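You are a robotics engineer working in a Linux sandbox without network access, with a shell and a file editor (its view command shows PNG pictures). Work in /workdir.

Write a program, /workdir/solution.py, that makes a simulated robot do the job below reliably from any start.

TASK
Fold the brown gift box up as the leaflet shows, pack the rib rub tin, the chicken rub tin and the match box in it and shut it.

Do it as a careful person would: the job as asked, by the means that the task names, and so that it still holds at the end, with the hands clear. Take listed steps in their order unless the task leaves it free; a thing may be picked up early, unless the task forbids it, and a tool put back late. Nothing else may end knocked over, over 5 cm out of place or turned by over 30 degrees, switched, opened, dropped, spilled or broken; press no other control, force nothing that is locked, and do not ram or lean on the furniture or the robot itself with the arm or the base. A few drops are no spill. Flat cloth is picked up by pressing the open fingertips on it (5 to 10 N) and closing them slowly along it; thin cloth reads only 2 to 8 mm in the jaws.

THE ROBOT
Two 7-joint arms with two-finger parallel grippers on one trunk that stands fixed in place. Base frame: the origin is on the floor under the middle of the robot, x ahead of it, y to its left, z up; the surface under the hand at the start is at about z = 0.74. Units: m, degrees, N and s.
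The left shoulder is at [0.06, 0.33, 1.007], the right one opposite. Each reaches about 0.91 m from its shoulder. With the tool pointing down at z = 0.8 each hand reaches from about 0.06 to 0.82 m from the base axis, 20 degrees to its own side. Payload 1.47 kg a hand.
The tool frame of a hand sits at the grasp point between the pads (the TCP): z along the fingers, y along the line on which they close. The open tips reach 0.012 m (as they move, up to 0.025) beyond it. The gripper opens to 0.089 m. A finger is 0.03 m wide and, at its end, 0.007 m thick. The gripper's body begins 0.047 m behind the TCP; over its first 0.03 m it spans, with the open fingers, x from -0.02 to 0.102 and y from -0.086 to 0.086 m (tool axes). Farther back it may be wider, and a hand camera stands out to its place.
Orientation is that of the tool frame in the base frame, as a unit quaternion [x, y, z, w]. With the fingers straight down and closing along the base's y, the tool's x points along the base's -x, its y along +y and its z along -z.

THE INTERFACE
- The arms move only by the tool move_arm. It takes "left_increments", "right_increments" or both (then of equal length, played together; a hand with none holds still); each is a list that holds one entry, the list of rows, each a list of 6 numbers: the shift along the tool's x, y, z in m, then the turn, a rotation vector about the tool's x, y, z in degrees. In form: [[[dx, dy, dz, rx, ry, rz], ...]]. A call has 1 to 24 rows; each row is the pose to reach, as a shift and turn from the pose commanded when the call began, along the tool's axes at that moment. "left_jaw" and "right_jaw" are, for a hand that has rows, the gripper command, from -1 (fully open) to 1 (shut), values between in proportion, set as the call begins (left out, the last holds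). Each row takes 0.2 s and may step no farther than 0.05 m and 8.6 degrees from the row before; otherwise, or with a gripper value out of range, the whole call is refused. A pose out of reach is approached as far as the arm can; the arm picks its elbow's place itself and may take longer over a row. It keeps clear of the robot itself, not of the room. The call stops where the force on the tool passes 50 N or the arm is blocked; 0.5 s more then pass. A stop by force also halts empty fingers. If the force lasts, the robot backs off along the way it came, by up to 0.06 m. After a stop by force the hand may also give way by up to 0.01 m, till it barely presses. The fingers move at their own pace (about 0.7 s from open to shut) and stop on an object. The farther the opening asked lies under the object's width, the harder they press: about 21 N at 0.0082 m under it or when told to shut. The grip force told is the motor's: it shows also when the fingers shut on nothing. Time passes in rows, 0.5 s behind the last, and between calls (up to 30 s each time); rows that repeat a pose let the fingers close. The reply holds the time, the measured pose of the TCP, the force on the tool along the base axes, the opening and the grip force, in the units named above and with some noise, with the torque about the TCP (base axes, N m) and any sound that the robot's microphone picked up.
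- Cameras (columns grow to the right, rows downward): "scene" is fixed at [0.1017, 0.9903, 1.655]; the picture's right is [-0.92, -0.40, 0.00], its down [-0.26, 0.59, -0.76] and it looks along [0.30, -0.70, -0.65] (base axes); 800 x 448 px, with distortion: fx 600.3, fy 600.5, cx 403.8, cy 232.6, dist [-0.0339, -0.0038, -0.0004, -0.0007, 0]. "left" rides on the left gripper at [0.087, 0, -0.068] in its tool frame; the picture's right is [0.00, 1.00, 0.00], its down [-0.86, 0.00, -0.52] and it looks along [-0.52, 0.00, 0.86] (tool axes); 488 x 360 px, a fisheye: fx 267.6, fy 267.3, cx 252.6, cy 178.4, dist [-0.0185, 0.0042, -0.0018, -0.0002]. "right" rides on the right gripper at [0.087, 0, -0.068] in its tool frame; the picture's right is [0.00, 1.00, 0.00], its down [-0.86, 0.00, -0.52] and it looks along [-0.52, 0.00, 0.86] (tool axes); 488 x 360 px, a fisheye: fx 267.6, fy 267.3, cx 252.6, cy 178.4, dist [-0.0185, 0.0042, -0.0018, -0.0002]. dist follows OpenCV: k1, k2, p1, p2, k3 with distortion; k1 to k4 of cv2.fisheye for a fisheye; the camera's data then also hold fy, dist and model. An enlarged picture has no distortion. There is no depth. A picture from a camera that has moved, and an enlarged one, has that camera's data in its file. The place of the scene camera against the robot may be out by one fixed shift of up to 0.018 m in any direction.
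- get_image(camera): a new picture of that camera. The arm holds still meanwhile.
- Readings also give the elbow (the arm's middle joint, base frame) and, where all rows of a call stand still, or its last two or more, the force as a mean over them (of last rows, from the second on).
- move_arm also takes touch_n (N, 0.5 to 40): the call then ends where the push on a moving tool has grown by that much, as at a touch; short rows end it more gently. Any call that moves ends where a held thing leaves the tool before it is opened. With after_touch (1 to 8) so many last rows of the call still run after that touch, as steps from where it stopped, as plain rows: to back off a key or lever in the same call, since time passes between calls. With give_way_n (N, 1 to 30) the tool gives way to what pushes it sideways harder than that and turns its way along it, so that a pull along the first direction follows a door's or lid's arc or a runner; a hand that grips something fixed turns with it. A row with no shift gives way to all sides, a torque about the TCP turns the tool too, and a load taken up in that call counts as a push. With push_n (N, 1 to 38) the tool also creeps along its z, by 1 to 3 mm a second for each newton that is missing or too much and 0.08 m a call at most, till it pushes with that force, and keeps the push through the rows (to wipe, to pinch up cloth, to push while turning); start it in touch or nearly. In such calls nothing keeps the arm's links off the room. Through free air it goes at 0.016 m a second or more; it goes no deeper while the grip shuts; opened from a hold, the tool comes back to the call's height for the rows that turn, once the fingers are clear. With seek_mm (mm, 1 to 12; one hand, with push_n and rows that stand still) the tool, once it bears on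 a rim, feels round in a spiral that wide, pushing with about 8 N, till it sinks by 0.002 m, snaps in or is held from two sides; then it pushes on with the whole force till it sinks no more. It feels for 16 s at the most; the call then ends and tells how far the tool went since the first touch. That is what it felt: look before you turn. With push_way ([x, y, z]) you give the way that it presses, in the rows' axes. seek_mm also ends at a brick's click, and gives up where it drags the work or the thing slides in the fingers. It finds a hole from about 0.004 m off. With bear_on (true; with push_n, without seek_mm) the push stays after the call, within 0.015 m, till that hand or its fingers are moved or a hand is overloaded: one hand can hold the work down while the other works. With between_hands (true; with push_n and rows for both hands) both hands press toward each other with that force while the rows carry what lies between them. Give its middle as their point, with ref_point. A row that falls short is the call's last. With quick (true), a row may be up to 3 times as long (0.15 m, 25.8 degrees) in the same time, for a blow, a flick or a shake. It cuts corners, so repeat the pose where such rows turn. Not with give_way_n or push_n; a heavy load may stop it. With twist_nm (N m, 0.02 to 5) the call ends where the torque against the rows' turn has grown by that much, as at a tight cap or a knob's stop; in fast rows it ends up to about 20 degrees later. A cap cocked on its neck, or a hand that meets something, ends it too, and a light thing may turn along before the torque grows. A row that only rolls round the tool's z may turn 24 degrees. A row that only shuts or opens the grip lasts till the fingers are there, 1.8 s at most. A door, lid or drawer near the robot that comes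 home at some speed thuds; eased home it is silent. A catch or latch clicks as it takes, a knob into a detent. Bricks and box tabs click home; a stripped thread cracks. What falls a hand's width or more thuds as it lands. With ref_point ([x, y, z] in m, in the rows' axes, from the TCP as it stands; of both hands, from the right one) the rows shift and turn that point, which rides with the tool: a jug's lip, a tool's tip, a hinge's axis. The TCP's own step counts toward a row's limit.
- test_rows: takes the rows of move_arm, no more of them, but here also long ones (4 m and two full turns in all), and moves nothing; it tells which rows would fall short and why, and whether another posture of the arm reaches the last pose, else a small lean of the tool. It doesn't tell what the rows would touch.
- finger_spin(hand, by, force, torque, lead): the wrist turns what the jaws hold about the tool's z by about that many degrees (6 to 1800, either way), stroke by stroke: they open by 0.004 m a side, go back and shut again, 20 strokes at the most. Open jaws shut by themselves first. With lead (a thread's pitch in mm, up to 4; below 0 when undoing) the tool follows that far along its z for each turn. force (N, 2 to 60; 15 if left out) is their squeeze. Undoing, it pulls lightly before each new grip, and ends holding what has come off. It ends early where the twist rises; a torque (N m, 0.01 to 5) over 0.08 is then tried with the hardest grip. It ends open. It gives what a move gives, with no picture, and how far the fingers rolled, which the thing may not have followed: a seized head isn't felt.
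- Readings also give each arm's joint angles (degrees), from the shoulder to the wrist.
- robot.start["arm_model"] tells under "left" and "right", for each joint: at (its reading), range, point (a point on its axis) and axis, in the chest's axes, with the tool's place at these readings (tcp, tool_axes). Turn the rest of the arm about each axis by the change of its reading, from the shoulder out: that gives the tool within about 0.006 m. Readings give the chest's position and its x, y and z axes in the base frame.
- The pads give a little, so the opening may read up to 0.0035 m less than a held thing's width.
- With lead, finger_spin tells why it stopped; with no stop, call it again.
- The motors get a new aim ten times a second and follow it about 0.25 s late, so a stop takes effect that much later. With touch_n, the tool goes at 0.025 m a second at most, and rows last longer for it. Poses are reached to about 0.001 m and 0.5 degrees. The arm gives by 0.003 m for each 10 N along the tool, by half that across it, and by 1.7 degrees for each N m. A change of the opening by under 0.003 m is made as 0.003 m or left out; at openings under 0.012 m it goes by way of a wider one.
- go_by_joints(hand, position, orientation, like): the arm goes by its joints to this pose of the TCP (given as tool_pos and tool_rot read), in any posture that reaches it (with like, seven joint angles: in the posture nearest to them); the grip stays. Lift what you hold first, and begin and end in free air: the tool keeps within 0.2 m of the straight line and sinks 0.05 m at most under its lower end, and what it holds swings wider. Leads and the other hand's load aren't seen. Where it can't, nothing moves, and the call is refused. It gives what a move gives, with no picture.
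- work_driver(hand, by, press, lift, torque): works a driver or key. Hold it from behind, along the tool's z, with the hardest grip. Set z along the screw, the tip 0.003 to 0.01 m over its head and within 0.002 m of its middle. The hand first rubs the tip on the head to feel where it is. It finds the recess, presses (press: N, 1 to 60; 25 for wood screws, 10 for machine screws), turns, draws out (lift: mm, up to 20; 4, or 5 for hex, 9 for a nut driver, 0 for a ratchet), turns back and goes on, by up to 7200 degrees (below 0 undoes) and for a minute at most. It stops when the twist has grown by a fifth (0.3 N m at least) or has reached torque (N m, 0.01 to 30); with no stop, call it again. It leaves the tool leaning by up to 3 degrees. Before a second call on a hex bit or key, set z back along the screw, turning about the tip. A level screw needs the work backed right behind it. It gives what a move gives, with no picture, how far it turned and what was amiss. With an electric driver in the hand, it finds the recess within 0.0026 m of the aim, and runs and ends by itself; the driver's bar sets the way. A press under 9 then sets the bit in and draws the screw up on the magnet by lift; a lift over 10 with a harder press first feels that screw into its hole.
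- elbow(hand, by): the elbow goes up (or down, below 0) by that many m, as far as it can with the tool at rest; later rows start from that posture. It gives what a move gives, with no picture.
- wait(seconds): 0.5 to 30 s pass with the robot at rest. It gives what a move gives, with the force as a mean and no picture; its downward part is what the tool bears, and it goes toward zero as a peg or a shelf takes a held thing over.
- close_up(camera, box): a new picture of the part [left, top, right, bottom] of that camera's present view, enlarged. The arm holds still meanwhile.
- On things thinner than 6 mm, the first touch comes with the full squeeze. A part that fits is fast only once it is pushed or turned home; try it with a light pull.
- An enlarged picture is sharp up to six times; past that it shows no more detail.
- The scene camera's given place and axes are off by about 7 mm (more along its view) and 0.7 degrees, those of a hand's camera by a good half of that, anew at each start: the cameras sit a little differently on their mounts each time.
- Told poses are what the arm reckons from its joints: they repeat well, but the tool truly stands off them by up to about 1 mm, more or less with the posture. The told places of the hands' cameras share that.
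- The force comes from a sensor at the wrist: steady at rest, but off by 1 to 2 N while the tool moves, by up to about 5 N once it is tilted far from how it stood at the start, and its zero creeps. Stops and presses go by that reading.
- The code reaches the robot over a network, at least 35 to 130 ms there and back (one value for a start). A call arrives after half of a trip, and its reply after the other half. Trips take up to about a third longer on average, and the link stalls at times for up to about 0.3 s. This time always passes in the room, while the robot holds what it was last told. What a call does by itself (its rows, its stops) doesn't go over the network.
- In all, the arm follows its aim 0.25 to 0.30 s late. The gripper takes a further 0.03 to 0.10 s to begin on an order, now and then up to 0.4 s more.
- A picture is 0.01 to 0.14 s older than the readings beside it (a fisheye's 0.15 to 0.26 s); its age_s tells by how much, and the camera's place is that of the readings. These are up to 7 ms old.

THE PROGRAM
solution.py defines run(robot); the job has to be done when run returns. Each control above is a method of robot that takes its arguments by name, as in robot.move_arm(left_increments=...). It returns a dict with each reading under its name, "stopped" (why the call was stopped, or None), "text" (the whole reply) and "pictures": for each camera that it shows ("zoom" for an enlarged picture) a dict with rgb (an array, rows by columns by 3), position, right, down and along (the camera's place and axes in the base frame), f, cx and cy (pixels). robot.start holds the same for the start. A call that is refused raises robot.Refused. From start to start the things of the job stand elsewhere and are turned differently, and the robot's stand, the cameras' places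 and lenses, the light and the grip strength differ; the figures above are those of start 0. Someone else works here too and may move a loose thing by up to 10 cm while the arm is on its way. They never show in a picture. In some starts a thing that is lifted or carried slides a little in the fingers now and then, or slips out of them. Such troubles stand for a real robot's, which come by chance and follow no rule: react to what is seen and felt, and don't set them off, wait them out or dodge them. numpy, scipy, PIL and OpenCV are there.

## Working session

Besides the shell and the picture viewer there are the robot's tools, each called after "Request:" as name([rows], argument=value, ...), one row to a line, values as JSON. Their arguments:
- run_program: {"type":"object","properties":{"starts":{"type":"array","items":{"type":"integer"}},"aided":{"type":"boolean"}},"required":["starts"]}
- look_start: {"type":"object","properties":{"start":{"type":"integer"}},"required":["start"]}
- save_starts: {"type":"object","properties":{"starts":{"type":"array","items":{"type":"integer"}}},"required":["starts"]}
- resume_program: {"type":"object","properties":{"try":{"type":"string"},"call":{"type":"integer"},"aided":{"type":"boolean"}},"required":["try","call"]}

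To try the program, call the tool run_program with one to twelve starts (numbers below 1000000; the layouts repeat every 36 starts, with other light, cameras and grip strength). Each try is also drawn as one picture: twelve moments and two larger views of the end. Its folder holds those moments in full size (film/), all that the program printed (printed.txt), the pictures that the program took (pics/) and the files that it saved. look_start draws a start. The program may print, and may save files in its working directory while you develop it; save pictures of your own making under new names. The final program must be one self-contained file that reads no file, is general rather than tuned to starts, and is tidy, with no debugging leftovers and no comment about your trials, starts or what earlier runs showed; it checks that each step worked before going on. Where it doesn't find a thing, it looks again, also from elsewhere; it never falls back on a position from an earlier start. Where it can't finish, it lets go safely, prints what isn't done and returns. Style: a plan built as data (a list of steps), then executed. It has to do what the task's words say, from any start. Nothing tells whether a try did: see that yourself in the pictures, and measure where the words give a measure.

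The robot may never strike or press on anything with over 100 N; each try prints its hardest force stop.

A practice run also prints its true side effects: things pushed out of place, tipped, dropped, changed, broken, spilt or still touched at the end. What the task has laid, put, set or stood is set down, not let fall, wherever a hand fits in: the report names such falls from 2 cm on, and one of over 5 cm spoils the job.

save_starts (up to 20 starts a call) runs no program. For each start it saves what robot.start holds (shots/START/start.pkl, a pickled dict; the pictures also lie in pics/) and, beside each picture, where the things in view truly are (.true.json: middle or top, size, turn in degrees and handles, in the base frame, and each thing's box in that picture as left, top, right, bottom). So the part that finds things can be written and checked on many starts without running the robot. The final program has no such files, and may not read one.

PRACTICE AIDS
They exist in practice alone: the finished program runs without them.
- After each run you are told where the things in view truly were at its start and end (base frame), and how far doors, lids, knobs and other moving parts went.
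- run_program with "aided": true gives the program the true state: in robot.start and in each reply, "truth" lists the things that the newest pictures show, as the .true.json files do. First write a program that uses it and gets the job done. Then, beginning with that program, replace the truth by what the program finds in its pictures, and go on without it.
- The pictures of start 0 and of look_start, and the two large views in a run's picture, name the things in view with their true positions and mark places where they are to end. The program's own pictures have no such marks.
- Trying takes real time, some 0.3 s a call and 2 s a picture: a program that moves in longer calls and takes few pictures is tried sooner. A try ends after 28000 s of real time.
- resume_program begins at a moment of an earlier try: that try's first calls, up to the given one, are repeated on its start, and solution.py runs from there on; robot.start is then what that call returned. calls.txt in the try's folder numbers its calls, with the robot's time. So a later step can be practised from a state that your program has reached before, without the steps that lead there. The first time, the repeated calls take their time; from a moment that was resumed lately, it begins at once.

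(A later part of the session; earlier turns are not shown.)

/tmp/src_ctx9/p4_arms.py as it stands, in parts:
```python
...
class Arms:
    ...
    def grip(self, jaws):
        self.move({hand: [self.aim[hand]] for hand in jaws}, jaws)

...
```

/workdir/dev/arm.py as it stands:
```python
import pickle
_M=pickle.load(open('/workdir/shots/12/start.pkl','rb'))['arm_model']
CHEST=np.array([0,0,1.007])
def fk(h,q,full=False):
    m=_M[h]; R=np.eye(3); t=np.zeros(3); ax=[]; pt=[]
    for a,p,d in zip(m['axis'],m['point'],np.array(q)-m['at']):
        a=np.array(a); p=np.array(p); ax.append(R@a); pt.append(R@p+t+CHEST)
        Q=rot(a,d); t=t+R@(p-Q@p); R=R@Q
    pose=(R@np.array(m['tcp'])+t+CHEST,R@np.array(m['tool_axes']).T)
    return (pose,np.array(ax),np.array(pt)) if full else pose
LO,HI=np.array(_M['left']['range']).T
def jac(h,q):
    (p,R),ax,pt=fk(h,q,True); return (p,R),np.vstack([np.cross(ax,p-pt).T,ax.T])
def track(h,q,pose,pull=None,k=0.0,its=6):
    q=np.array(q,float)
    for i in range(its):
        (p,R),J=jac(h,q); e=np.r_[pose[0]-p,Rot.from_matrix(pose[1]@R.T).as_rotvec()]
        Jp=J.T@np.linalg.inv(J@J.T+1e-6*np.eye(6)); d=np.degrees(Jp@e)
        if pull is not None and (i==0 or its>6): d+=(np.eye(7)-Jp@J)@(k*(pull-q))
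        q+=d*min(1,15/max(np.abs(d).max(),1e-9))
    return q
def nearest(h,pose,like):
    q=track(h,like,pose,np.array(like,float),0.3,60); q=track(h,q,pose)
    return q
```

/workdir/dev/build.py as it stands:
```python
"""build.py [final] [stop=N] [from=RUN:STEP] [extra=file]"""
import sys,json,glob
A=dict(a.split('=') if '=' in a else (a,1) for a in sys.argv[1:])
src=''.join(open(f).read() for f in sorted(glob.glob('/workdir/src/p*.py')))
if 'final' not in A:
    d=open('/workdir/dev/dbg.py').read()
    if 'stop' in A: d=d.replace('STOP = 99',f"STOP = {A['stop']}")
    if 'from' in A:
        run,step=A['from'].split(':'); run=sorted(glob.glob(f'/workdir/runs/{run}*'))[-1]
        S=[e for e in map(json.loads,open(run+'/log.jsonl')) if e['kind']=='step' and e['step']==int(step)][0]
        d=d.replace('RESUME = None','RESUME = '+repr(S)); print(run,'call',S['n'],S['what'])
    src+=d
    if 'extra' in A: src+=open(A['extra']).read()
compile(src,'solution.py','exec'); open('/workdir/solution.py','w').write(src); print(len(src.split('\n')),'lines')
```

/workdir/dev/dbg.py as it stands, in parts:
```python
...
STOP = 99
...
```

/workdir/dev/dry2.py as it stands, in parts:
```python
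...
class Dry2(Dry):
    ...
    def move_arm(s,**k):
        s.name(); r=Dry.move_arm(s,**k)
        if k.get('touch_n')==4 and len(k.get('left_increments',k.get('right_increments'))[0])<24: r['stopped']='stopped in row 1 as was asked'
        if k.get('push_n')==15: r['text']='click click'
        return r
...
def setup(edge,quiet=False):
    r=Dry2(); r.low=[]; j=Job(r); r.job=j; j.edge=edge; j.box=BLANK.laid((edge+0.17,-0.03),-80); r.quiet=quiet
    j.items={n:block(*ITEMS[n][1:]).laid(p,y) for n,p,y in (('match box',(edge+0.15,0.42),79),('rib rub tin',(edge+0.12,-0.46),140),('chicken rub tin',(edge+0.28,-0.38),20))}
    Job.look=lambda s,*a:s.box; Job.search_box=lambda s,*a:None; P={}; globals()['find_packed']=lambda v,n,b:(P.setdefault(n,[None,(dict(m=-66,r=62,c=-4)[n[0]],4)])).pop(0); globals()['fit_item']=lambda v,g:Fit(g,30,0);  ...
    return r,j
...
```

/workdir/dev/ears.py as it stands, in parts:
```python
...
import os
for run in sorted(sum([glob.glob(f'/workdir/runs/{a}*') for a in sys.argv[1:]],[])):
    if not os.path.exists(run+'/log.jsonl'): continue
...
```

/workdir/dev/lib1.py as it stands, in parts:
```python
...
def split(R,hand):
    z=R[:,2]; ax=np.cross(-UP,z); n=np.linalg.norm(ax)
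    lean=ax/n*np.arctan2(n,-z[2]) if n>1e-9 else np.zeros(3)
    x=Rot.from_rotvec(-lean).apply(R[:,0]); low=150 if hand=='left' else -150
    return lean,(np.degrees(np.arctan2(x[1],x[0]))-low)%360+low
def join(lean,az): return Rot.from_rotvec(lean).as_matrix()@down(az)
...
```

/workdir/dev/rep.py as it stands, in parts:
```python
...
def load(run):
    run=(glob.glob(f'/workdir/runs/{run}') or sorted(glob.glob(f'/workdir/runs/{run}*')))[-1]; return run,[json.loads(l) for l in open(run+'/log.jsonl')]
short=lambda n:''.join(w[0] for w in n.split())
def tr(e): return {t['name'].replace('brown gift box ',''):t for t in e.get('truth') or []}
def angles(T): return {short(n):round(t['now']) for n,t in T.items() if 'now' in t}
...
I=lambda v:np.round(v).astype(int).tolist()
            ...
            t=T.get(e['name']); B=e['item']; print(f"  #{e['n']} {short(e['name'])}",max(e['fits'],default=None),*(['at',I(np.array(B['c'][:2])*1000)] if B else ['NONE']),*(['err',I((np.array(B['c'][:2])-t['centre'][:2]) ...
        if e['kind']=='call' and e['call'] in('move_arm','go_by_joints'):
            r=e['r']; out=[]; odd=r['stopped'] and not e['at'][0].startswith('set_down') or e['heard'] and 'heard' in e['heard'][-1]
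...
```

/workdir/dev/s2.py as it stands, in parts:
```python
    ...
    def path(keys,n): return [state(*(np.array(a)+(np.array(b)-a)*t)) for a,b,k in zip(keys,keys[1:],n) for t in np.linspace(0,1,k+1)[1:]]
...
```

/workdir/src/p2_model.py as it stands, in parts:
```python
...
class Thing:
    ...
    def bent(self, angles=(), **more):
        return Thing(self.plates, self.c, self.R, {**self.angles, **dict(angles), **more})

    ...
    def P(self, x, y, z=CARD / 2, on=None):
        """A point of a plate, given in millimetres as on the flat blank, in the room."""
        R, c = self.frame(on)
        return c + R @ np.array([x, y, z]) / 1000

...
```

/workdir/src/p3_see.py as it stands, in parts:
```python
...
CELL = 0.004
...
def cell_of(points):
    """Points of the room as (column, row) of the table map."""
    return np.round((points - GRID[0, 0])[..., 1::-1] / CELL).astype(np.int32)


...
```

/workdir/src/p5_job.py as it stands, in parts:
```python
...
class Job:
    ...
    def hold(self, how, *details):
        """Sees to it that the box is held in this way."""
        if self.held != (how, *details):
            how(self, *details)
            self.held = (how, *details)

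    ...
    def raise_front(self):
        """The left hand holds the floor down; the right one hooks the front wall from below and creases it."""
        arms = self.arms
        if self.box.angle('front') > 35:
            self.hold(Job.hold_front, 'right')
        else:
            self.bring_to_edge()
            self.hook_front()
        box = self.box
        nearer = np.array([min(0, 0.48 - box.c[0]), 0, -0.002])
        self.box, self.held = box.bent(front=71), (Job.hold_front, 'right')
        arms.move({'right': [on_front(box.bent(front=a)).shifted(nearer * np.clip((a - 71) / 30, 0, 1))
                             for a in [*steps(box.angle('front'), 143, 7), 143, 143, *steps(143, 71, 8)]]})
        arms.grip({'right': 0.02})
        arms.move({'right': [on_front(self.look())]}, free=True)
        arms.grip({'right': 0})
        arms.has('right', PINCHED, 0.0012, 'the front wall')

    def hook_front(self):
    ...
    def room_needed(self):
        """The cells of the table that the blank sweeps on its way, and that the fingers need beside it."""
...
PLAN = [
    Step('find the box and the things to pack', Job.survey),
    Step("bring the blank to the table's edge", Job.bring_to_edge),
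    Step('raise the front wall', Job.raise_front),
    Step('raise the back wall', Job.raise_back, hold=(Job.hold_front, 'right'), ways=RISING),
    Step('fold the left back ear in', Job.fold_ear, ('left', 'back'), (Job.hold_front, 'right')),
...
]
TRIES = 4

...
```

```bash
cd /workdir; cat dev/inbox.py | head -30; python3 dev/inbox.py 051 | cut -c1-220; python3 dev/rep.py 051_start109 12 13 -v | cut -c1-170 | head -70
```

```text
"""inbox.py RUN...: the items' true places in the box, and the state at the end."""
import sys; _a=sys.argv[1:]; __name__='m'; exec(open('/workdir/dev/rep.py').read())
def final(run):
    run,L=load(run); T={}; rel={}
    for e in L:
        if e['kind']=='call':
            now=tr(e); T.update(now); b=now.get('brown gift box')
            for n in ('match box','rib rub tin','chicken rub tin'):
                if n in now and b and 'left outer wall' in T:
                    y=tyaw(T); c,s=np.cos(np.radians(y)),np.sin(np.radians(y)); d=(np.array(now[n]['centre'])-b['centre'])*1000
                    rel[short(n)]=I([c*d[0]+s*d[1],-s*d[0]+c*d[1],d[2],wrap(now[n]['yaw']-y-90,180)])
    A=angles(T); print(run.split('/')[-1],rel,{k:A.get(k) for k in ('l','tf','llw','rlw','liw','riw')})
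for r in _a:
    for d in sorted(glob.glob(f'/workdir/runs/{r}*')): final(d.split('/')[-1])
051_start108 {'mb': [-70, 4, 10, 0], 'rrt': [65, 2, 10, 0], 'crt': [-2, 3, 10, 0]} {'l': 90, 'tf': 90, 'llw': 89, 'rlw': 89, 'liw': 93, 'riw': 92}
051_start109 {'mb': [-71, 5, 10, 0], 'rrt': [62, 5, 10, 1], 'crt': [-5, 3, 10, 0]} {'l': 90, 'tf': 90, 'llw': 89, 'rlw': 89, 'liw': 92, 'riw': 92}
051_start110 {'mb': [-72, 6, 10, -1], 'rrt': [64, 5, 10, 0], 'crt': [-3, 6, 10, 0]} {'l': 90, 'tf': 90, 'llw': 89, 'rlw': 89, 'liw': 93, 'riw': 92}
051_start111 {'mb': [-71, 6, 10, -2], 'rrt': [63, 7, 10, 1], 'crt': [-4, 6, 10, 0]} {'l': 90, 'tf': 90, 'llw': 89, 'rlw': 89, 'liw': 92, 'riw': 93}
051_start112 {'mb': [-70, 7, 10, -1], 'rrt': [64, 4, 10, 0], 'crt': [-4, 4, 10, 0]} {'l': 90, 'tf': 89, 'llw': 89, 'rlw': 89, 'liw': 92, 'riw': 92}
051_start113 {'mb': [-71, 6, 10, -2], 'rrt': [64, 5, 10, 0], 'crt': [-4, 5, 10, -1]} {'l': 90, 'tf': 90, 'llw': 89, 'rlw': 89, 'liw': 93, 'riw': 92}
051_start114 {'mb': [-72, 4, 10, -1], 'rrt': [64, 5, 10, 1], 'crt': [-5, 5, 10, -1]} {'l': 90, 'tf': 89, 'llw': 89, 'rlw': 89, 'liw': 94, 'riw': 93}
051_start115 {'mb': [-70, 6, 10, -2], 'rrt': [65, 2, 10, 0], 'crt': [-3, 3, 10, 0]} {'l': 90, 'tf': 89, 'llw': 89, 'rlw': 89, 'liw': 92, 'riw': 91}
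051_start116 {'mb': [-71, 5, 10, -1], 'rrt': [64, 3, 10, 0], 'crt': [-5, 4, 10, 0]} {'l': 90, 'tf': 90, 'llw': 89, 'rlw': 89, 'liw': 94, 'riw': 91}
051_start117 {'mb': [-72, 5, 10, -1], 'rrt': [63, 4, 10, 0], 'crt': [-4, 3, 10, -1]} {'l': 90, 'tf': 90, 'llw': 89, 'rlw': 89, 'liw': 92, 'riw': 93}
051_start119 {'mb': [-72, 4, 10, -2], 'rrt': [66, 2, 10, 0], 'crt': [-1, 3, 10, -1]} {'l': 90, 'tf': 89, 'llw': 89, 'rlw': 89, 'liw': 92, 'riw': 92}
051_start131 {'mb': [-71, 4, 10, -2], 'rrt': [63, 4, 10, 0], 'crt': [-5, 3, 10, 0]} {'l': 90, 'tf': 90, 'llw': 89, 'rlw': 89, 'liw': 93, 'riw': 93}
/workdir/runs/051_start109
## 12 pack the chicken rub tin t=409 n=234
  #234 look 465/0 at [493, -3] -90 err [-1, 1] -0.1  | riw=92 rwt=88 row=90 lbe=90 lwt=87 liw=92 low=90 rbe=90 rfe=90 lfe=90 fw=90 bw=89
  #235 413s reach_for:1227 r e=[0, 0, 0] 0.2 F=[0, 0, 0] o=0.0  | [494, -4, 741] -90.0 
  #237 crt [36, 0] at [623, -391] err [1, 2] -0
  #238 416s take:1241 r e=[0, 0, 0] 0.3 F=[0, 0, 0] o=79.6  | [494, -4, 741] -90.0 
  #239 418s take:1242 r e=[0, 0, 0] 0.3 F=[0, 0, 0] o=79.6  | [494, -4, 741] -90.0 
  #240 419s take:1243 r e=[0, 0, 0] 0.2 F=[0, 0, 0] o=54.1  | [494, -4, 741] -90.0 
  #241 421s put_in:1318 r e=[134, -160, 1] 128.6 F=[0, 0, 1] o=0.0 q=[-6, 30, 2, 105, -5, 47, -52] row 4 (right hand): the held thing left the tool; the comma | [494, -4,
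  #242 422s draw_back:879 r e=[-1, 1, 0] 0.0 F=[-1, 0, 0] o=0.0  | [494, -4, 741] -90.0 
  #243 426s stand_by:810 r e=[0, 0, 0] 0.3 F=[0, 0, 0] o=0.0  | [494, -4, 741] -90.0 
  #246 look 431/0 at [493, -3] -90 err [-1, 1] -0.0  | 
  #247 431s reach_for:1227 r e=[0, 0, 0] 0.2 F=[0, 0, 1] o=0.0  | [494, -4, 741] -90.0 
  #249 crt [37, 0] at [633, -389] err [1, 1] -0
  #250 434s take:1241 r e=[0, 0, 0] 0.1 F=[0, 0, 0] o=80.5  | [494, -4, 741] -90.0 
  #251 436s take:1242 r e=[0, 0, -1] 0.2 F=[0, 0, 0] o=80.5  | [494, -4, 741] -90.0 
  #252 438s take:1243 r e=[0, 0, -1] 0.3 F=[0, 0, 0] o=54.1  | [494, -4, 741] -90.0 
  #253 441s put_in:1318 r e=[57, -136, 0] 77.0 F=[0, 0, 0] o=0.0 q=[-14, 17, 12, 127, -11, 36, -97] row 13 (right hand): the held thing left the tool; the comm | [494, -4
  #254 442s draw_back:879 r e=[-1, 0, 0] 0.0 F=[0, 0, 0] o=0.0  | [494, -4, 741] -90.0 
  #255 447s stand_by:810 r e=[0, 0, 0] 0.2 F=[0, 0, 0] o=0.0  | [494, -4, 741] -90.0 
  #258 look 453/0 at [493, -3] -90 err [-1, 1] -0.1  | 
  #259 452s reach_for:1227 r e=[0, 0, 0] 0.3 F=[0, 0, 1] o=0.0  | [494, -4, 741] -90.0 
  #261 crt [39, 0] at [570, -378] err [1, 0] 0
  #262 455s reach_for:1227 r e=[0, 0, 0] 0.3 F=[0, 0, 0] o=0.0  | [494, -4, 741] -90.0 
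  #264 crt [36, 0] at [570, -376] err [1, 2] 0
  #265 457s take:1241 r e=[0, 0, 0] 0.3 F=[0, 0, 0] o=79.6  | [494, -4, 741] -90.0 
  #266 459s take:1242 r e=[0, 1, -1] 0.3 F=[0, 0, 0] o=79.6  | [494, -4, 741] -90.0 
  #267 461s take:1243 r e=[0, 0, 0] 0.3 F=[0, 0, 0] o=54.1  | [494, -4, 741] -90.0 
  #268 462s put_in:1318 r e=[55, -137, 0] 75.0 F=[0, 0, 0] o=0.0 q=[-42, 22, 41, 126, -28, 39, -87] row 6 (right hand): the held thing left the tool; the comma | [494, -4
  #269 464s draw_back:879 r e=[-1, 1, 0] 0.0 F=[0, 0, 0] o=0.0  | [494, -4, 741] -90.0 
  #270 469s stand_by:810 r e=[0, 0, 0] 0.2 F=[0, 0, 0] o=0.0  | [494, -4, 741] -90.0 
  #273 look 430/0 at [493, -3] -90 err [-1, 1] -0.1  | 
  #274 474s reach_for:1227 r e=[0, 0, 0] 0.2 F=[0, 0, 0] o=0.0  | [494, -4, 741] -90.0 
  #276 crt [36, 0] at [569, -377] err [1, 1] 0
  #277 477s take:1241 r e=[0, 0, 1] 0.4 F=[0, 0, 0] o=79.6  | [494, -4, 741] -90.0 
  #278 479s take:1242 r e=[0, 0, 0] 0.2 F=[0, -1, 0] o=79.6  | [494, -4, 741] -90.0 
  #279 480s take:1243 r e=[0, 0, 0] 0.2 F=[0, 0, 0] o=54.1  | [494, -4, 741] -90.0 
  #280 484s put_in:1318 r e=[0, 0, 0] 0.3 F=[0, 0, 0] o=54.1  | [494, -4, 741] -90.0 
  #283 look 268/0 at [493, -3] -90 err [-1, 1] 0.1  | 
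  #283 in hand 27/0 moved [1, 1, 0] err [0, 1, 0] tilt 0
  #284 488s put_in:1326 r e=[0, 0, 0] 0.4 F=[0, 0, 0] o=54.1  | [494, -4, 741] -90.0 
  #285 492s set_down:1251 r e=[0, 0, 7] 0.4 F=[-1, 0, 1] o=54.1 row 17 (right hand): the force on the tool changed by as mu | [494, -4, 741] -90.0 
  #286 493s set_down:1254 r e=[0, 0, 0] 0.6 F=[0, 0, 0] o=60.5  | [494, -4, 741] -90.0 
  #287 494s set_down:1255 r e=[-1, 0, 0] 0.7 F=[0, 0, 0] o=60.5  | [494, -4, 741] -90.0 
  #288 496s pack:1350 r e=[0, 1, 1] 0.6 F=[0, 0, 1] o=60.5  | [494, -4, 741] -90.0 
  #289 502s stand_by:810 r e=[0, 0, 0] 0.3 F=[0, 0, 0] o=60.5  | [494, -4, 741] -90.0 
  #292 look 441/0 at [493, -3] -90 err [-1, 1] 0.0  | 
  #292 crt packed [-9, 3] true [-5, 3, 10, 0]
## 13 crease the tuck flap t=503 n=292
```

```bash
cd /workdir && for s in 114 117 131; do python3 dev/rep.py 051_start$s 2 3 -v | cut -c1-210 | head -14; done
```

```text
/workdir/runs/051_start114
## 2 raise the front wall t=113 n=73
  #73 look 438/0 at [391, 90] -92 err [1, 1] -0.4  | 
  #74 117s hook_front:1070 l e=[0, 0, -1] 0.0 F=[0, 0, 0] o=80.5  | [390, 89, 741] -92.0 
  #75 119s hook_front:1071 l e=[0, -1, -6] 0.6 F=[-7, 3, 21] o=82.4  | [390, 89, 741] -92.0 
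  #76 120s hook_front:1071 l e=[3, -2, 8] 1.0 F=[-3, 2, 20] o=82.8  | [390, 89, 741] -92.0 
  REFUSED ['hook_front:1073', 'raise_front:1048'] it found no way there; nothing moved
  #77 121s draw_back:879 l e=[-1, -98, -56] 0.5 F=[0, 1, 0] o=78.8 q=[44, 2, -18, 137, 6, 50, 19] row 3 (left hand): the held thing left the tool; the comman | [390, 89, 741] -92.0 
  #78 123s draw_back:879 l e=[0, -1, 0] 0.1 F=[0, 0, 0] o=78.8  | [390, 89, 741] -92.0 
  #79 126s stand_by:810 l e=[0, -1, 1] 0.3 F=[0, 0, 0] o=78.8  | [390, 89, 741] -92.0 
  #82 look 441/0 at [391, 90] -92 err [1, 1] -0.4  | 
  #83 131s hook_front:1070 l e=[0, -1, 0] 0.3 F=[0, 0, 0] o=78.8  | [390, 89, 741] -92.0 
  #84 134s hook_front:1071 l e=[0, -2, -6] 0.5 F=[-7, 3, 20] o=82.4  | [391, 89, 741] -92.0 
  #85 135s hook_front:1071 l e=[2, -2, 7] 0.7 F=[-3, 2, 20] o=82.8  | [391, 89, 741] -92.0 
/workdir/runs/051_start117
## 2 raise the front wall t=69 n=53
  #53 look 424/0 at [392, 108] -94 err [1, 0] -0.4  | 
  #54 73s hook_front:1070 l e=[-1, 0, 0] 0.3 F=[0, 0, 0] o=79.6  | [391, 108, 741] -94.0 
  #55 75s hook_front:1071 l e=[0, -1, -5] 0.4 F=[-7, 2, 19] o=82.1  | [391, 107, 741] -94.0 
  #56 77s hook_front:1071 l e=[2, -2, 7] 0.7 F=[-4, 2, 19] o=82.1  | [391, 107, 741] -94.0 
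  #57 79s hook_front:1073 r e=[0, 0, 0] 0.1 F=[0, 0, 0] o=0.0  | [391, 107, 741] -94.0 
  #58 81s hook_front:1074 r e=[0, 1, 0] 0.3 F=[0, 0, 0] o=58.0  | [391, 107, 741] -94.0 
  #59 84s hook_front:1075 r e=[-4, -1, -2] 0.7 F=[-7, -2, 0] o=59.6  | [394, 107, 741] -93.0 fw=38
  #60 85s hook_front:1076 r e=[-1, 1, 2] 1.2 F=[1, 0, 8] o=5.3 row 1 (left hand): the force on the tool passed its limit a | [398, 104, 741] -93.0 fw=61
  #61 86s draw_back:876 l e=[5, -1, 9] 1.1 F=[1, 0, 1] o=88.8 q=[13, 12, 12, 141, 1, 36, 20] r e=[-3, -1, -4] 1.2 F=[-1, 0, 0] o=33.1  | [404, 102, 744] -91.0 fw=37
  #62 88s draw_back:879 l e=[2, -1, 8] 1.1 F=[0, 0, 0] o=88.8 q=[6, -10, 6, 138, 3, 61, 6] r e=[-3, -2, -4] 1.3 F=[0, 0, 0] o=32.9  | [406, 102, 742] -91.0 fw=27
  #63 90s stand_by:810 l e=[0, 0, 0] 0.4 F=[0, 0, 0] o=88.8  | [406, 102, 742] -91.0 
  #64 93s stand_by:810 r e=[0, 0, 0] 0.0 F=[1, 0, 0] o=32.9  | [406, 102, 742] -91.0 
/workdir/runs/051_start131
## 2 raise the front wall t=246 n=148
  #148 look 439/0 at [354, 120] -94 err [1, 1] -0.4  | 
  #149 251s hook_front:1070 l e=[0, 1, 0] 0.2 F=[0, 0, 0] o=80.2  | [353, 119, 741] -93.0 
  #150 253s hook_front:1071 l e=[0, 0, -7] 0.5 F=[-7, 2, 20] o=84.0  | [353, 119, 741] -93.0 
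  #151 255s hook_front:1071 l e=[3, 0, 7] 0.8 F=[-4, 2, 20] o=84.0  | [353, 119, 741] -93.0 
  #152 258s hook_front:1073 r e=[1, 0, 0] 0.1 F=[0, 0, 0] o=0.0  | [353, 119, 741] -93.0 
  #153 260s hook_front:1074 r e=[0, 0, 0] 0.2 F=[-1, 0, 0] o=58.5  | [353, 119, 741] -93.0 
  #154 263s hook_front:1075 r e=[-3, -2, -1] 0.9 F=[-7, -3, 0] o=59.5  | [356, 118, 741] -92.0 fw=39
  #155 264s hook_front:1076 r e=[-1, 1, 3] 1.2 F=[2, 2, 3] o=5.4 row 1 (left hand): the force on the tool passed its limit a | [360, 116, 741] -92.0 fw=60
  #156 266s draw_back:876 r e=[2, 0, 1] 0.9 F=[-2, -1, -2] o=33.3  | [362, 115, 742] -91.0 fw=48
  #157 269s draw_back:879 l e=[2, 0, 7] 1.2 F=[0, 0, 0] o=80.2 q=[-2, -18, 15, 145, 7, 61, 5] r e=[-1, -1, -4] 1.2 F=[0, 1, 0] o=32.6  | [371, 116, 742] -91.0 fw=29
  #158 271s stand_by:810 l e=[1, 0, 0] 0.2 F=[0, 0, 0] o=80.2  | [371, 116, 742] -91.0 
  #159 274s stand_by:810 r e=[1, 0, 1] 0.2 F=[0, 1, 0] o=32.6  | [371, 116, 742] -91.0 
```

```bash
cd /workdir && cat > /tmp/hk.py <<'E'
import sys; sys.path.insert(0,'/workdir/dev')
from rep import *
import os
for run in sorted(sum([glob.glob(f'/workdir/runs/{a}*') for a in sys.argv[1:]],[])):
    _,L=load(os.path.basename(run)); T={}; out=[]; k=0; edge=None
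    for e in L:
        if e['kind']=='step' and e['edge']: edge=e['edge']
        if e['kind']=='call':
            T.update(tr(e)); A=angles(T); r=e['r']; at=e['at'][0].split(':')[0] if e['at'] else ''
            if e['call']!='move_arm' or at!='hook_front': continue
            b=T['brown gift box']
            if 'right_increments' in e['args']:
                k+=1
                if k%3==1: out.append(f"| out{(edge-b['centre'][0])*1000+139.5:.0f} y{b['yaw']+90:.0f}"); c0=np.array(b['centre'])
                else: out.append(f"fw{A['fw']} d{I((b['centre']-c0)*1000)} L{I(r['left_contact_force'])} R{I(r['right_contact_force'])}".replace(', ',',')+(' STOP' if r['stopped'] else ''))
    print(os.path.basename(run)[9:],f'{edge:.2f}',' '.join(out))
E
python3 /tmp/hk.py 051 047
```

```text
59 0.22 | out15 y-3 fw38 d[3,-1,0] L[-2,2,20] R[-5,-2,-1] fw61 d[7,-3,0] L[1,2,19] R[2,0,2]
60 0.27 | out33 y-4 fw38 d[3,-1,0] L[0,2,18] R[-7,-2,0] fw64 d[6,-2,0] L[0,2,20] R[2,-1,3]
69 0.37 | out24 y1 fw37 d[5,0,0] L[0,1,19] R[-5,-1,-2] fw60 d[9,-2,0] L[0,1,19] R[2,2,2]
70 0.22 | out14 y-4 fw40 d[1,-1,0] L[0,1,19] R[-7,-3,0] fw66 d[2,-1,0] L[0,1,19] R[0,0,3]
82 0.37 | out18 y-5 fw36 d[4,0,0] L[1,2,18] R[-7,-3,0] fw63 d[6,-1,0] L[0,2,19] R[2,-1,2]
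90 0.37 | out34 y1 fw39 d[3,-1,0] L[0,1,19] R[-6,-2,0] fw65 d[4,-2,0] L[-1,2,20] R[2,1,2]
108 0.27 | out26 y0 fw39 d[3,0,0] L[-1,2,20] R[-5,-2,-1] fw63 d[7,-2,0] L[0,2,20] R[2,-1,4]
109 0.27 | out27 y0 fw36 d[4,0,0] L[-1,2,21] R[-6,-1,-2] fw60 d[7,-1,0] L[1,3,20] R[1,0,2]
110 0.32 | out23 y-2 fw39 d[3,-1,0] L[-1,2,19] R[-7,-3,0] fw65 d[6,-2,0] L[0,2,18] R[1,-1,4]
111 0.32 | out25 y-1 fw38 d[4,0,0] L[-1,1,19] R[-6,-2,-1] fw62 d[8,-1,0] L[0,2,19] R[2,0,3]
112 0.27 | out21 y0 fw39 d[3,-1,0] L[0,1,19] R[-6,-3,0] fw64 d[6,-1,0] L[-1,1,19] R[2,-1,3]
113 0.37 | out29 y-1 fw39 d[3,-1,0] L[-1,1,20] R[-5,-1,-1] fw65 d[4,-2,0] L[-1,2,20] R[3,1,0]
114 0.27 | out19 y-2 fw39 d[3,-1,0] L[0,2,20] R[-6,-2,0] fw64 d[5,-2,0] L[1,3,19] R[2,-1,4]
115 0.27 | out24 y-2 fw38 d[3,-1,0] L[-2,1,21] R[-5,-3,-1] fw64 d[5,-1,0] L[-1,2,20] R[2,-1,3]
116 0.27 | out20 y-3 fw38 d[3,-1,0] L[-2,1,20] R[-5,-1,-1] fw63 d[6,-2,0] L[0,2,20] R[2,0,4]
117 0.27 | out20 y-4 fw38 d[3,0,0] L[-2,1,21] R[-7,-2,0] fw61 d[7,-3,0] L[-2,6,11] R[1,0,8] STOP | out30 y-1 fw46 d[0,0,0] L[-1,1,19] R[-4,-1,0] fw68 d[1,-1,0] L[-1,1,19] R[-3,1,1]
119 0.27 | out26 y-1 fw39 d[3,-1,0] L[-1,2,20] R[-5,-2,1] fw64 d[6,-2,0] L[0,2,19] R[3,0,3]
131 0.22 | out8 y-3 fw39 d[3,-1,0] L[-1,0,20] R[-7,-3,0] fw60 d[7,-3,0] L[0,0,4] R[2,2,3] STOP | out16 y-1 fw46 d[0,0,0] L[-3,1,19] R[-2,1,-2] fw67 d[1,0,0] L[-2,1,19] R[-3,-2,2]
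```

```bash
cd /workdir && python3 - <<'E'
def edit(p,pairs):
    s=open(p).read()
    for a,b in pairs:
        assert s.count(a)==1,(a,s.count(a)); s=s.replace(a,b)
    open(p,'w').write(s)
edit('src/p5_job.py',[
("""        arms.grip({'right': 0})
        self.box = box.bent(front=68)
""","""        for opening in (0.046, 0.034, 0.022, 0.012, 0):
            arms.grip({'right': opening})
        self.box = box.bent(front=68)
"""),("TRIES = 4","TRIES = 6")])
E
python3 dev/build.py from=051_start117:2 stop=3
```

```text
/workdir/runs/051_start117 call 53 raise the front wall
1542 lines
```

Request:
resume_program(try="051_start117", call=53, aided=true)

```text
start 117: the program ran to its end; ended at 107 s after 24 calls; force stops 0; side effects: rub box front is still touched; picture: runs/052_start117/film.png
truly, at the start (base frame, m): brown gift box middle [0.38, -0.03, 0.741], turned -84.0 degrees; rib rub tin middle [0.429, -0.397, 0.748], turned -113.0 degrees; brown gift box inside top [0.383, -0.03, 0.743], turned -84.0 degrees; chicken rub tin middle [0.624, -0.298, 0.748], turned 91.0 degrees; match box middle [0.488, 0.281, 0.748], turned 157.0 degrees; brown gift box left back ear middle [0.467, 0.114, 0.741], turned to 0.0 degrees (shut 90.0, open 0.0); brown gift box left outer wall middle [0.365, 0.114, 0.741], turned to 0.0 degrees (shut 90.0, open 0.0); brown gift box left wall top middle [0.361, 0.154, 0.741], turned to 0.0 degrees (shut 90.0, open 0.0); brown gift box back wall middle [0.482, -0.02, 0.741], turned to -0.0 degrees (shut 90.0, open 0.0); brown gift box left lid wing middle [0.571, 0.114, 0.741], turned to 0.0 degrees (shut 90.0, open 0.0); brown gift box left inner wall middle [0.358, 0.193, 0.741], turned to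 0.0 degrees (shut 90.0, open 0.0); brown gift box lid middle [0.583, -0.01, 0.741], turned to -0.0 degrees (shut 90.0, open 0.0); brown gift box left front ear middle [0.265, 0.094, 0.741], turned to -0.0 degrees (shut 90.0, open 0.0); brown gift box right inner wall middle [0.401, -0.253, 0.741], turned to 0.0 degrees (shut 90.0, open 0.0); brown gift box right wall top middle [0.398, -0.214, 0.741], turned to 0.0 degrees (shut 90.0, open 0.0); brown gift box front wall middle [0.277, -0.04, 0.741], turned to 0.0 degrees (shut 90.0, open 0.0)
truly, at the end (base frame, m): brown gift box middle [0.397, 0.104, 0.742], turned -94.0 degrees; rib rub tin middle [0.429, -0.397, 0.748], turned -113.0 degrees; brown gift box inside top [0.401, 0.103, 0.744], turned -94.0 degrees; chicken rub tin middle [0.624, -0.298, 0.748], turned 91.0 degrees; match box middle [0.523, 0.441, 0.748], turned 157.0 degrees; brown gift box right front ear middle [0.309, -0.026, 0.775], turned to -1.0 degrees (shut 90.0, open 0.0); brown gift box front wall middle [0.317, 0.109, 0.776], turned to 68.0 degrees (shut 90.0, open 0.0); brown gift box right outer wall middle [0.388, -0.041, 0.742], turned to -0.0 degrees (shut 90.0, open 0.0); brown gift box right wall top middle [0.385, -0.081, 0.742], turned to -0.0 degrees (shut 90.0, open 0.0); brown gift box right inner wall middle [0.383, -0.12, 0.742], turned to 0.0 degrees (shut 90.0, open 0.0); brown gift box left front ear middle [0.326, 0.243, 0.775], turned to -1.0 degrees (shut 90.0, open 0.0); brown gift box right back ear middle [0.49, -0.038, 0.742], turned to 0.2 degrees (shut 90.0, open 0.0); brown gift box back wall middle [0.5, 0.097, 0.742], turned to 0.2 degrees (shut 90.0, open 0.0); brown gift box left outer wall middle [0.406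, 0.248, 0.742], turned to -0.0 degrees (shut 90.0, open 0.0); brown gift box left wall top middle [0.409, 0.288, 0.742], turned to 0.0 degrees (shut 90.0, open 0.0); brown gift box left back ear middle [0.507, 0.232, 0.742], turned to 0.2 degrees (shut 90.0, open 0.0)
truly, parts that move: brown gift box left back ear turns from 90 (shut) to 0 (open) degrees: 0 at the start, 0 to 0.2 on the way, 0.2 at the end; brown gift box left outer wall turns from 90 (shut) to 0 (open) degrees: 0 at the start, 0 to 0.1 on the way, -0 at the end; brown gift box left wall top turns from 90 (shut) to 0 (open) degrees: 0 at the start, 0 to 0 on the way, 0 at the end; brown gift box back wall turns from 90 (shut) to 0 (open) degrees: -0 at the start, -0 to 0.2 on the way, 0.2 at the end; brown gift box left lid wing turns from 90 (shut) to 0 (open) degrees: 0 at the start, 0 to 0.1 on the way, 0.1 at the end; brown gift box left inner wall turns from 90 (shut) to 0 (open) degrees: 0 at the start, 0 to 0 on the way, -0 at the end; brown gift box lid turns from 90 (shut) to 0 (open) degrees: -0 at the start, -0 to -0 on the way, -0 at the end; brown gift box left front ear turns from 90 (shut) to 0 (open) degrees: -0 at the start, -1 to -0 on the way, -1 at the end
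end 107.1
```

```bash
cd /workdir && cat > /tmp/hk2.py <<'E'
import sys; sys.path.insert(0,'/workdir/dev')
from rep import *
_,L=load(sys.argv[1]); T={}
for e in L:
    if e['kind']=='call':
        T.update(tr(e)); A=angles(T); r=e['r']
        if e['call']=='move_arm' and e['at'][0].startswith('hook_front'):
            print(e['n'],A['fw'],np.round(np.array(T['brown gift box']['centre'])*1000),'Lp',np.round(np.array(r['left_tool_pos'])*1000,1),'L',I(r['left_contact_force']),'R',I(r['right_contact_force']),r['right_opening'],(r['stopped'] or '')[:40])
E
python3 /tmp/hk2.py 052_start117
```

```text
57 0 [391. 108. 741.] Lp [392.7 157.  765.2] L [0, 0, 0] R [0, 0, 0] 0.0 
58 0 [391. 107. 741.] Lp [392.8 156.9 759.5] L [-8, 2, 21] R [0, 0, 0] 0.0 
59 0 [391. 107. 741.] Lp [392.7 157.  759.4] L [-4, 2, 20] R [0, 0, 0] 0.0 
61 0 [391. 107. 741.] Lp [392.8 157.  759.4] L [-3, 2, 20] R [0, 0, 0] 0.058 
62 39 [394. 107. 741.] Lp [394.6 157.1 759.3] L [0, 1, 20] R [-7, -2, 0] 0.0596 
63 43 [395. 107. 741.] Lp [394.9 157.1 759.2] L [0, 1, 19] R [-6, 0, 0] 0.0476 
64 48 [396. 107. 741.] Lp [395.3 157.  758.9] L [0, 1, 19] R [-6, 0, 1] 0.0345 
65 53 [396. 106. 741.] Lp [395.3 157.  758.9] L [0, 1, 19] R [-5, 0, 1] 0.0223 
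66 58 [396. 106. 741.] Lp [395.3 157.  758.9] L [0, 1, 18] R [-5, 0, 1] 0.0129 
67 65 [396. 106. 741.] Lp [395.2 157.  758.9] L [0, 1, 19] R [2, 2, 1] 0.0039 
```

```bash
cd /workdir && cat > /tmp/mv.py <<'E'
import sys; sys.path.insert(0,'/workdir/dev')
from rep import *
import os
for run in sorted(sum([glob.glob(f'/workdir/runs/{a}*') for a in sys.argv[1:]],[])):
    _,L=load(os.path.basename(run)); P={}; out=[]
    for e in L:
        if e['kind']=='call':
            r=e['r']; at=e['at'][0].split(':')[0] if e['at'] else ''
            for n,t in tr(e).items():
                if n in ('match box','rib rub tin','chicken rub tin'):
                    c=np.array(t['centre'])
                    if n in P and np.linalg.norm(c-P[n][0])>0.008 and at not in('put_in','set_aside','set_down','push_along','pull_nearer') and c[2]<0.75 and abs(c[1])>0.1:
                        out.append(f"#{e['n']} {at} {short(n)} by {I((c-P[n][0])*1000)} turn {t['yaw']-P[n][1]:.0f}")
                    P[n]=c,t['yaw']
    print(os.path.basename(run),out)
E
python3 /tmp/mv.py 051; python3 dev/build.py
```

```text
051_start108 []
051_start109 []
051_start110 ['#22 take mb by [-35, -35, 0] turn 1', '#23 take mb by [-22, -23, 0] turn 0']
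051_start111 []
051_start112 []
051_start113 ['#22 take rrt by [17, -26, 0] turn 0', '#23 take rrt by [30, -50, 0] turn 0']
051_start114 []
051_start115 []
051_start116 ['#248 take crt by [-55, 23, 0] turn 0']
051_start117 ['#138 fold_ear crt by [-27, 2, 0] turn 5']
051_start119 ['#33 take crt by [52, 2, 0] turn -2', '#34 take crt by [23, 1, 0] turn 0', '#35 take crt by [-11, 4, 0] turn 0']
051_start131 []
1542 lines
```

```bash
cd /workdir && python3 - <<'E'
import sys; sys.path.insert(0,'/workdir/dev')
from rep import *
_,L=load('051_start117'); last=None
for e in L:
    if e['kind']=='call' and 125<=e['n']<=145:
        t=tr(e).get('chicken rub tin'); r=e['r']
        print(e['n'],e['at'][0],e['call'][:4],t and (t['centre'],t['yaw']),r.get('right_tool_pos'),I(r.get('right_contact_force',[0,0,0])))
E
python3 dev/dry2.py 0.27 6 8 | cut -c1-200 | tail -22
```

```text
125 draw_back:879 move ([0.624, -0.298, 0.748], 91.0) [0.3783, -0.2218, 0.9447] [0, 0, 0]
126 stand_by:810 go_b ([0.624, -0.298, 0.748], 91.0) [0.4746, -0.2581, 1.1073] [0, 0, 0]
127 pictures:840 wait ([0.624, -0.298, 0.748], 91.0) [0.4745, -0.2581, 1.1071] [0, 0, 0]
128 pictures:840 get_ ([0.624, -0.298, 0.748], 91.0) None [0, 0, 0]
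129 pictures:840 get_ ([0.624, -0.298, 0.748], 91.0) None [0, 0, 0]
130 take_hold:901 go_b ([0.624, -0.298, 0.748], 91.0) [0.4746, -0.2581, 1.107] [0, 0, 0]
131 take_hold:902 move ([0.624, -0.298, 0.748], 91.0) [0.4745, -0.258, 1.1069] [0, 0, 0]
132 take_hold:903 move ([0.624, -0.298, 0.748], 91.0) [0.4746, -0.258, 1.107] [0, 0, 0]
133 pictures:840 wait ([0.624, -0.298, 0.748], 91.0) [0.4746, -0.258, 1.107] [0, 0, 0]
134 pictures:840 get_ ([0.624, -0.298, 0.748], 91.0) None [0, 0, 0]
135 pictures:840 get_ ([0.624, -0.298, 0.748], 91.0) None [0, 0, 0]
136 fold_ear:1129 go_b ([0.624, -0.298, 0.748], 91.0) [0.6182, -0.2332, 0.9113] [1, -2, 1]
137 fold_ear:1130 move ([0.623, -0.293, 0.748], 91.0) [0.6065, -0.1701, 0.7757] [2, -2, 5]
138 fold_ear:1131 move ([0.596, -0.291, 0.748], 96.0) [0.5517, -0.0846, 0.7832] [0, -2, 1]
139 fold_ear:1132 move ([0.596, -0.291, 0.748], 96.0) [0.5635, -0.2351, 0.9179] [1, -2, 0]
140 stand_by:810 go_b ([0.596, -0.291, 0.748], 96.0) [0.4749, -0.2578, 1.1076] [1, 0, 0]
141 pictures:840 wait ([0.596, -0.291, 0.748], 96.0) [0.4751, -0.2579, 1.1073] [0, 0, 0]
142 pictures:840 get_ ([0.596, -0.291, 0.748], 96.0) None [0, 0, 0]
143 pictures:840 get_ ([0.596, -0.291, 0.748], 96.0) None [0, 0, 0]
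144 fold_ear:1129 go_b ([0.596, -0.291, 0.748], 96.0) [0.3736, -0.2236, 0.9311] [1, -1, 0]
145 fold_ear:1130 move ([0.596, -0.291, 0.748], 96.0) [0.3861, -0.1669, 0.7819] [1, -1, 0]
## 6 fold the right back ear in
  155 draw_back:188 r[29, 4, 8, 147, -41, 18, -15] 
  157 draw_back:191 r[29, -39, -7, 160, -17, 42, -56] !J4:10 
  160 stand_by:122 watch r[2, -12, -1, 108, 15, 84, 90] 
  164 take_hold:213 front l[31, -35, 2, 156, -13, 43, -49] !J4:14 
  166 take_hold:214 l[23, 4, 13, 147, -42, 18, -14] !J4:14 
  167 take_hold:215 l[23, 4, 13, 147, -42, 18, -14] 
  169 fold_ear:442 back ear r[0, 36, -16, 93, 67, 95, 166] !J7:9 
  171 fold_ear:443 r[4, 49, -12, 95, 73, 83, 156] !J7:12 
  174 fold_ear:444 r[16, 32, -7, 122, 96, 59, 151] 
  177 fold_ear:445 r[2, 27, -18, 107, 64, 92, 161] !J7:14 
  179 stand_by:122 watch r[2, -12, -1, 108, 15, 84, 90] 
## 7 fold the right front ear in
  183 fold_ear:442 front ear r[-20, -24, 5, 159, 66, 70, -65] !J4:11 
  184 fold_ear:443 r[-12, 10, 13, 155, 93, 53, -95] !J4:10 
  188 fold_ear:444 r[-3, 18, 19, 142, 97, 44, -89] 
  191 fold_ear:445 r[-18, -14, 6, 150, 67, 68, -64] 
  194 stand_by:122 watch r[2, -12, -1, 108, 15, 84, 90] 
time 194.28307874967456
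```

```bash
cd /workdir && cat > /tmp/low.py <<'E'
import sys; _a=sys.argv[1:]; __name__='m'; exec(open('/workdir/dev/dry2.py').read())
import matplotlib
E
cat > /tmp/low.py <<'E'
import sys; __name__='m'; exec(open('/workdir/dev/dry2.py').read())
from PIL import Image
ims=[]
for edge in (0.22,0.42):
    r,j=setup(edge,True); marks=[]
    for i,st in enumerate(PLAN):
        r.low=[]
        if st.hold: j.hold(*st.hold)
        getattr(j,st.action.__name__)(*st.details)
        if i==1: need=j.room_needed()
        if i in (0,1,10,11,12) or not r.low: continue
        P=np.array([p[1:] for p in r.low]); marks.append((i,P)); b=j.bench
        c=cell_of(np.c_[P,P[:,0]*0]); outside=~need[c[:,1],c[:,0]]&(P[:,0]>edge)
        Q=(np.c_[P,P[:,0]*0]-b.c)@b.R*1000
        if outside.any(): print(edge,i,st.what,'outside x',Q[outside,0].min().round(),Q[outside,0].max().round(),'y',Q[outside,1].min().round(),Q[outside,1].max().round(),{t[0] for t,o in zip(r.low,outside) if o})
    im=np.zeros((*need.shape,3),np.uint8); im[need]=(90,90,90); im[int(edge/CELL)]=(0,160,160)
    for i,P in marks:
        c=cell_of(np.c_[P,P[:,0]*0]); im[c[:,1],c[:,0]]=(255,60,60) if i<8 else (255,255,0)
    ims.append(im[30:240][::-1,::-1][:,50:350])
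Image.fromarray(np.hstack(ims)).resize((1200,420),0).save('/tmp/a.png')
E
python3 /tmp/low.py; grep -n "def skin" -A14 dev/clear.py
```

```text
28:def skin(o):
29-    out=[]
30-    for p in parts(o):
31-        if p[1]=='b': out.append((p[0],np.array(p[2])+_S*p[3]))
32-        else:
33-            u=_S[np.abs(_S).sum(1)>0]; u=u/np.linalg.norm(u,axis=1)[:,None]
34-            out.append((p[0],np.vstack([np.array(p[2])+(np.array(p[3])-p[2])*t+u*p[4] for t in (0,.5,1)])))
35-    return out
36-def clear(B,hands,show=12):
37-    """hands: {name:(pose,opening)} -> sorted list of (mm, what)"""
38-    res={}
39-    W={n:(lambda R,c:SAMP[n]@R.T+c)(*B.frame(n)) for n in PANELS} if B else {}
40-    def put(k,d): res[k]=min(res.get(k,1e9),d)
41-    for h,((p,R),o) in hands.items():
42-        for n,w in W.items():
```

View /tmp/a.png

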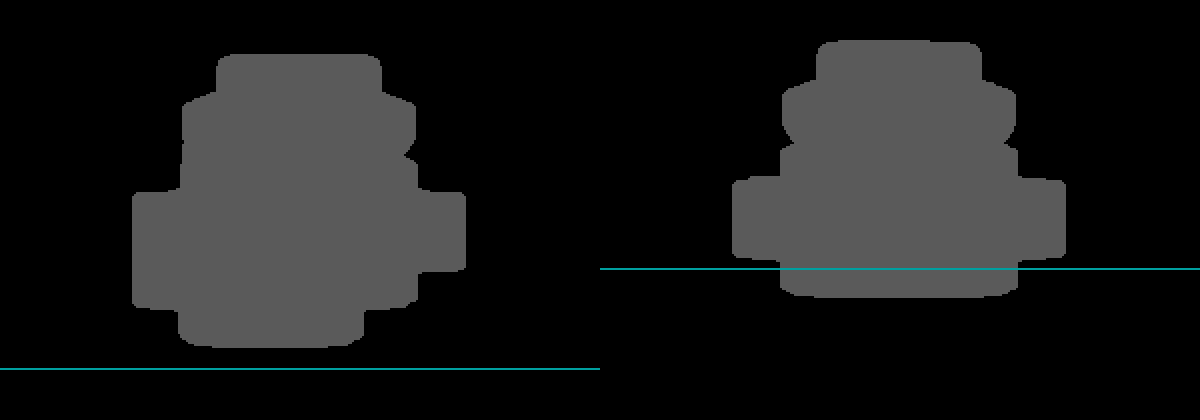

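```bash
cd /workdir && sed -i 's/r,j=setup(edge,True); marks=\[\]/r,j=setup(edge,False); marks=[]; r.report=lambda *a:None/' /tmp/low.py && python3 /tmp/low.py; grep -n "def parts" -A22 dev/clear.py | cut -c1-200
```

```text
0.22 2 raise the front wall outside x -57.0 -25.0 y -272.0 -233.0 {'hook_front:387', 'hook_front:386'}
0.22 4 fold the left back ear in outside x -279.0 -249.0 y 83.0 124.0 {'fold_ear:444', 'fold_ear:443'}
0.22 6 fold the right back ear in outside x 249.0 279.0 y 83.0 124.0 {'fold_ear:444', 'fold_ear:443'}
0.42 3 raise the back wall outside x -285.0 -285.0 y 95.0 95.0 {'raise_back:421'}
0.42 4 fold the left back ear in outside x -279.0 -249.0 y 88.0 124.0 {'fold_ear:444', 'fold_ear:443'}
0.42 6 fold the right back ear in outside x 249.0 279.0 y 83.0 124.0 {'fold_ear:444', 'fold_ear:443'}
10:def parts(o):
11-    o=o*1000; zt=tipz(o/1000)*1000; L=[]
12-    for s,nm in ((1,'+'),(-1,'-')):
13-        L.append(('tip'+nm,'b',(0,s*(o/2+3.15),zt-21),(16,3.15,21)))
14-        L.append(('tip'+nm,'b',(0,s*(o/2+9.3),zt-26),(8.5,3,18)))
15-        L.append(('link','c',(0,s*(o/2+8),zt-44),(0,s*(o/2+26),zt-61),7.5))
16-        L.append(('link','c',(0,s*(o/2+28),zt-63),(0,s*(o/2+31),zt-80),9))
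17-        L.append(('link','c',(0,s*(o/2+31),zt-80),(0,s*35,-91),9))
18-        for x in (-9,9): L.append(('link','c',(x,s*(o/2+11),zt-46),(x,s*20,-76),6))
19-    L+=[('body','b',(0,0,-56),(22,30,9)),('body','b',(0,0,-80),(30,45,15)),('body','b',(0,0,-122),(37,52,28)),('block','b',(-48,0,-125),(12,25,25)),
20-        ('cam','c',(90,0,-76),(90,0,-76),24),('cam','c',(37,0,-130),(87,0,-78),7),('wrist','c',(0,0,-190),(0,0,-250),47)]
21-    return L
22-def sdf(part,q):
23-    if part[1]=='b':
24-        d=np.abs(q-part[2])-part[3]; return np.linalg.norm(np.maximum(d,0),axis=1)+np.minimum(d.max(1),0)
25-    a,b=np.array(part[2],float),np.array(part[3],float); ab=b-a; t=np.clip((q-a)@ab/max(ab@ab,1e-9),0,1)
26-    return np.linalg.norm(q-a-t[:,None]*ab,axis=1)-part[4]
27-_S=np.array([v for v in np.ndindex(3,3,3)],float)-1
28-def skin(o):
29-    out=[]
30-    for p in parts(o):
31-        if p[1]=='b': out.append((p[0],np.array(p[2])+_S*p[3]))
32-        else:
```

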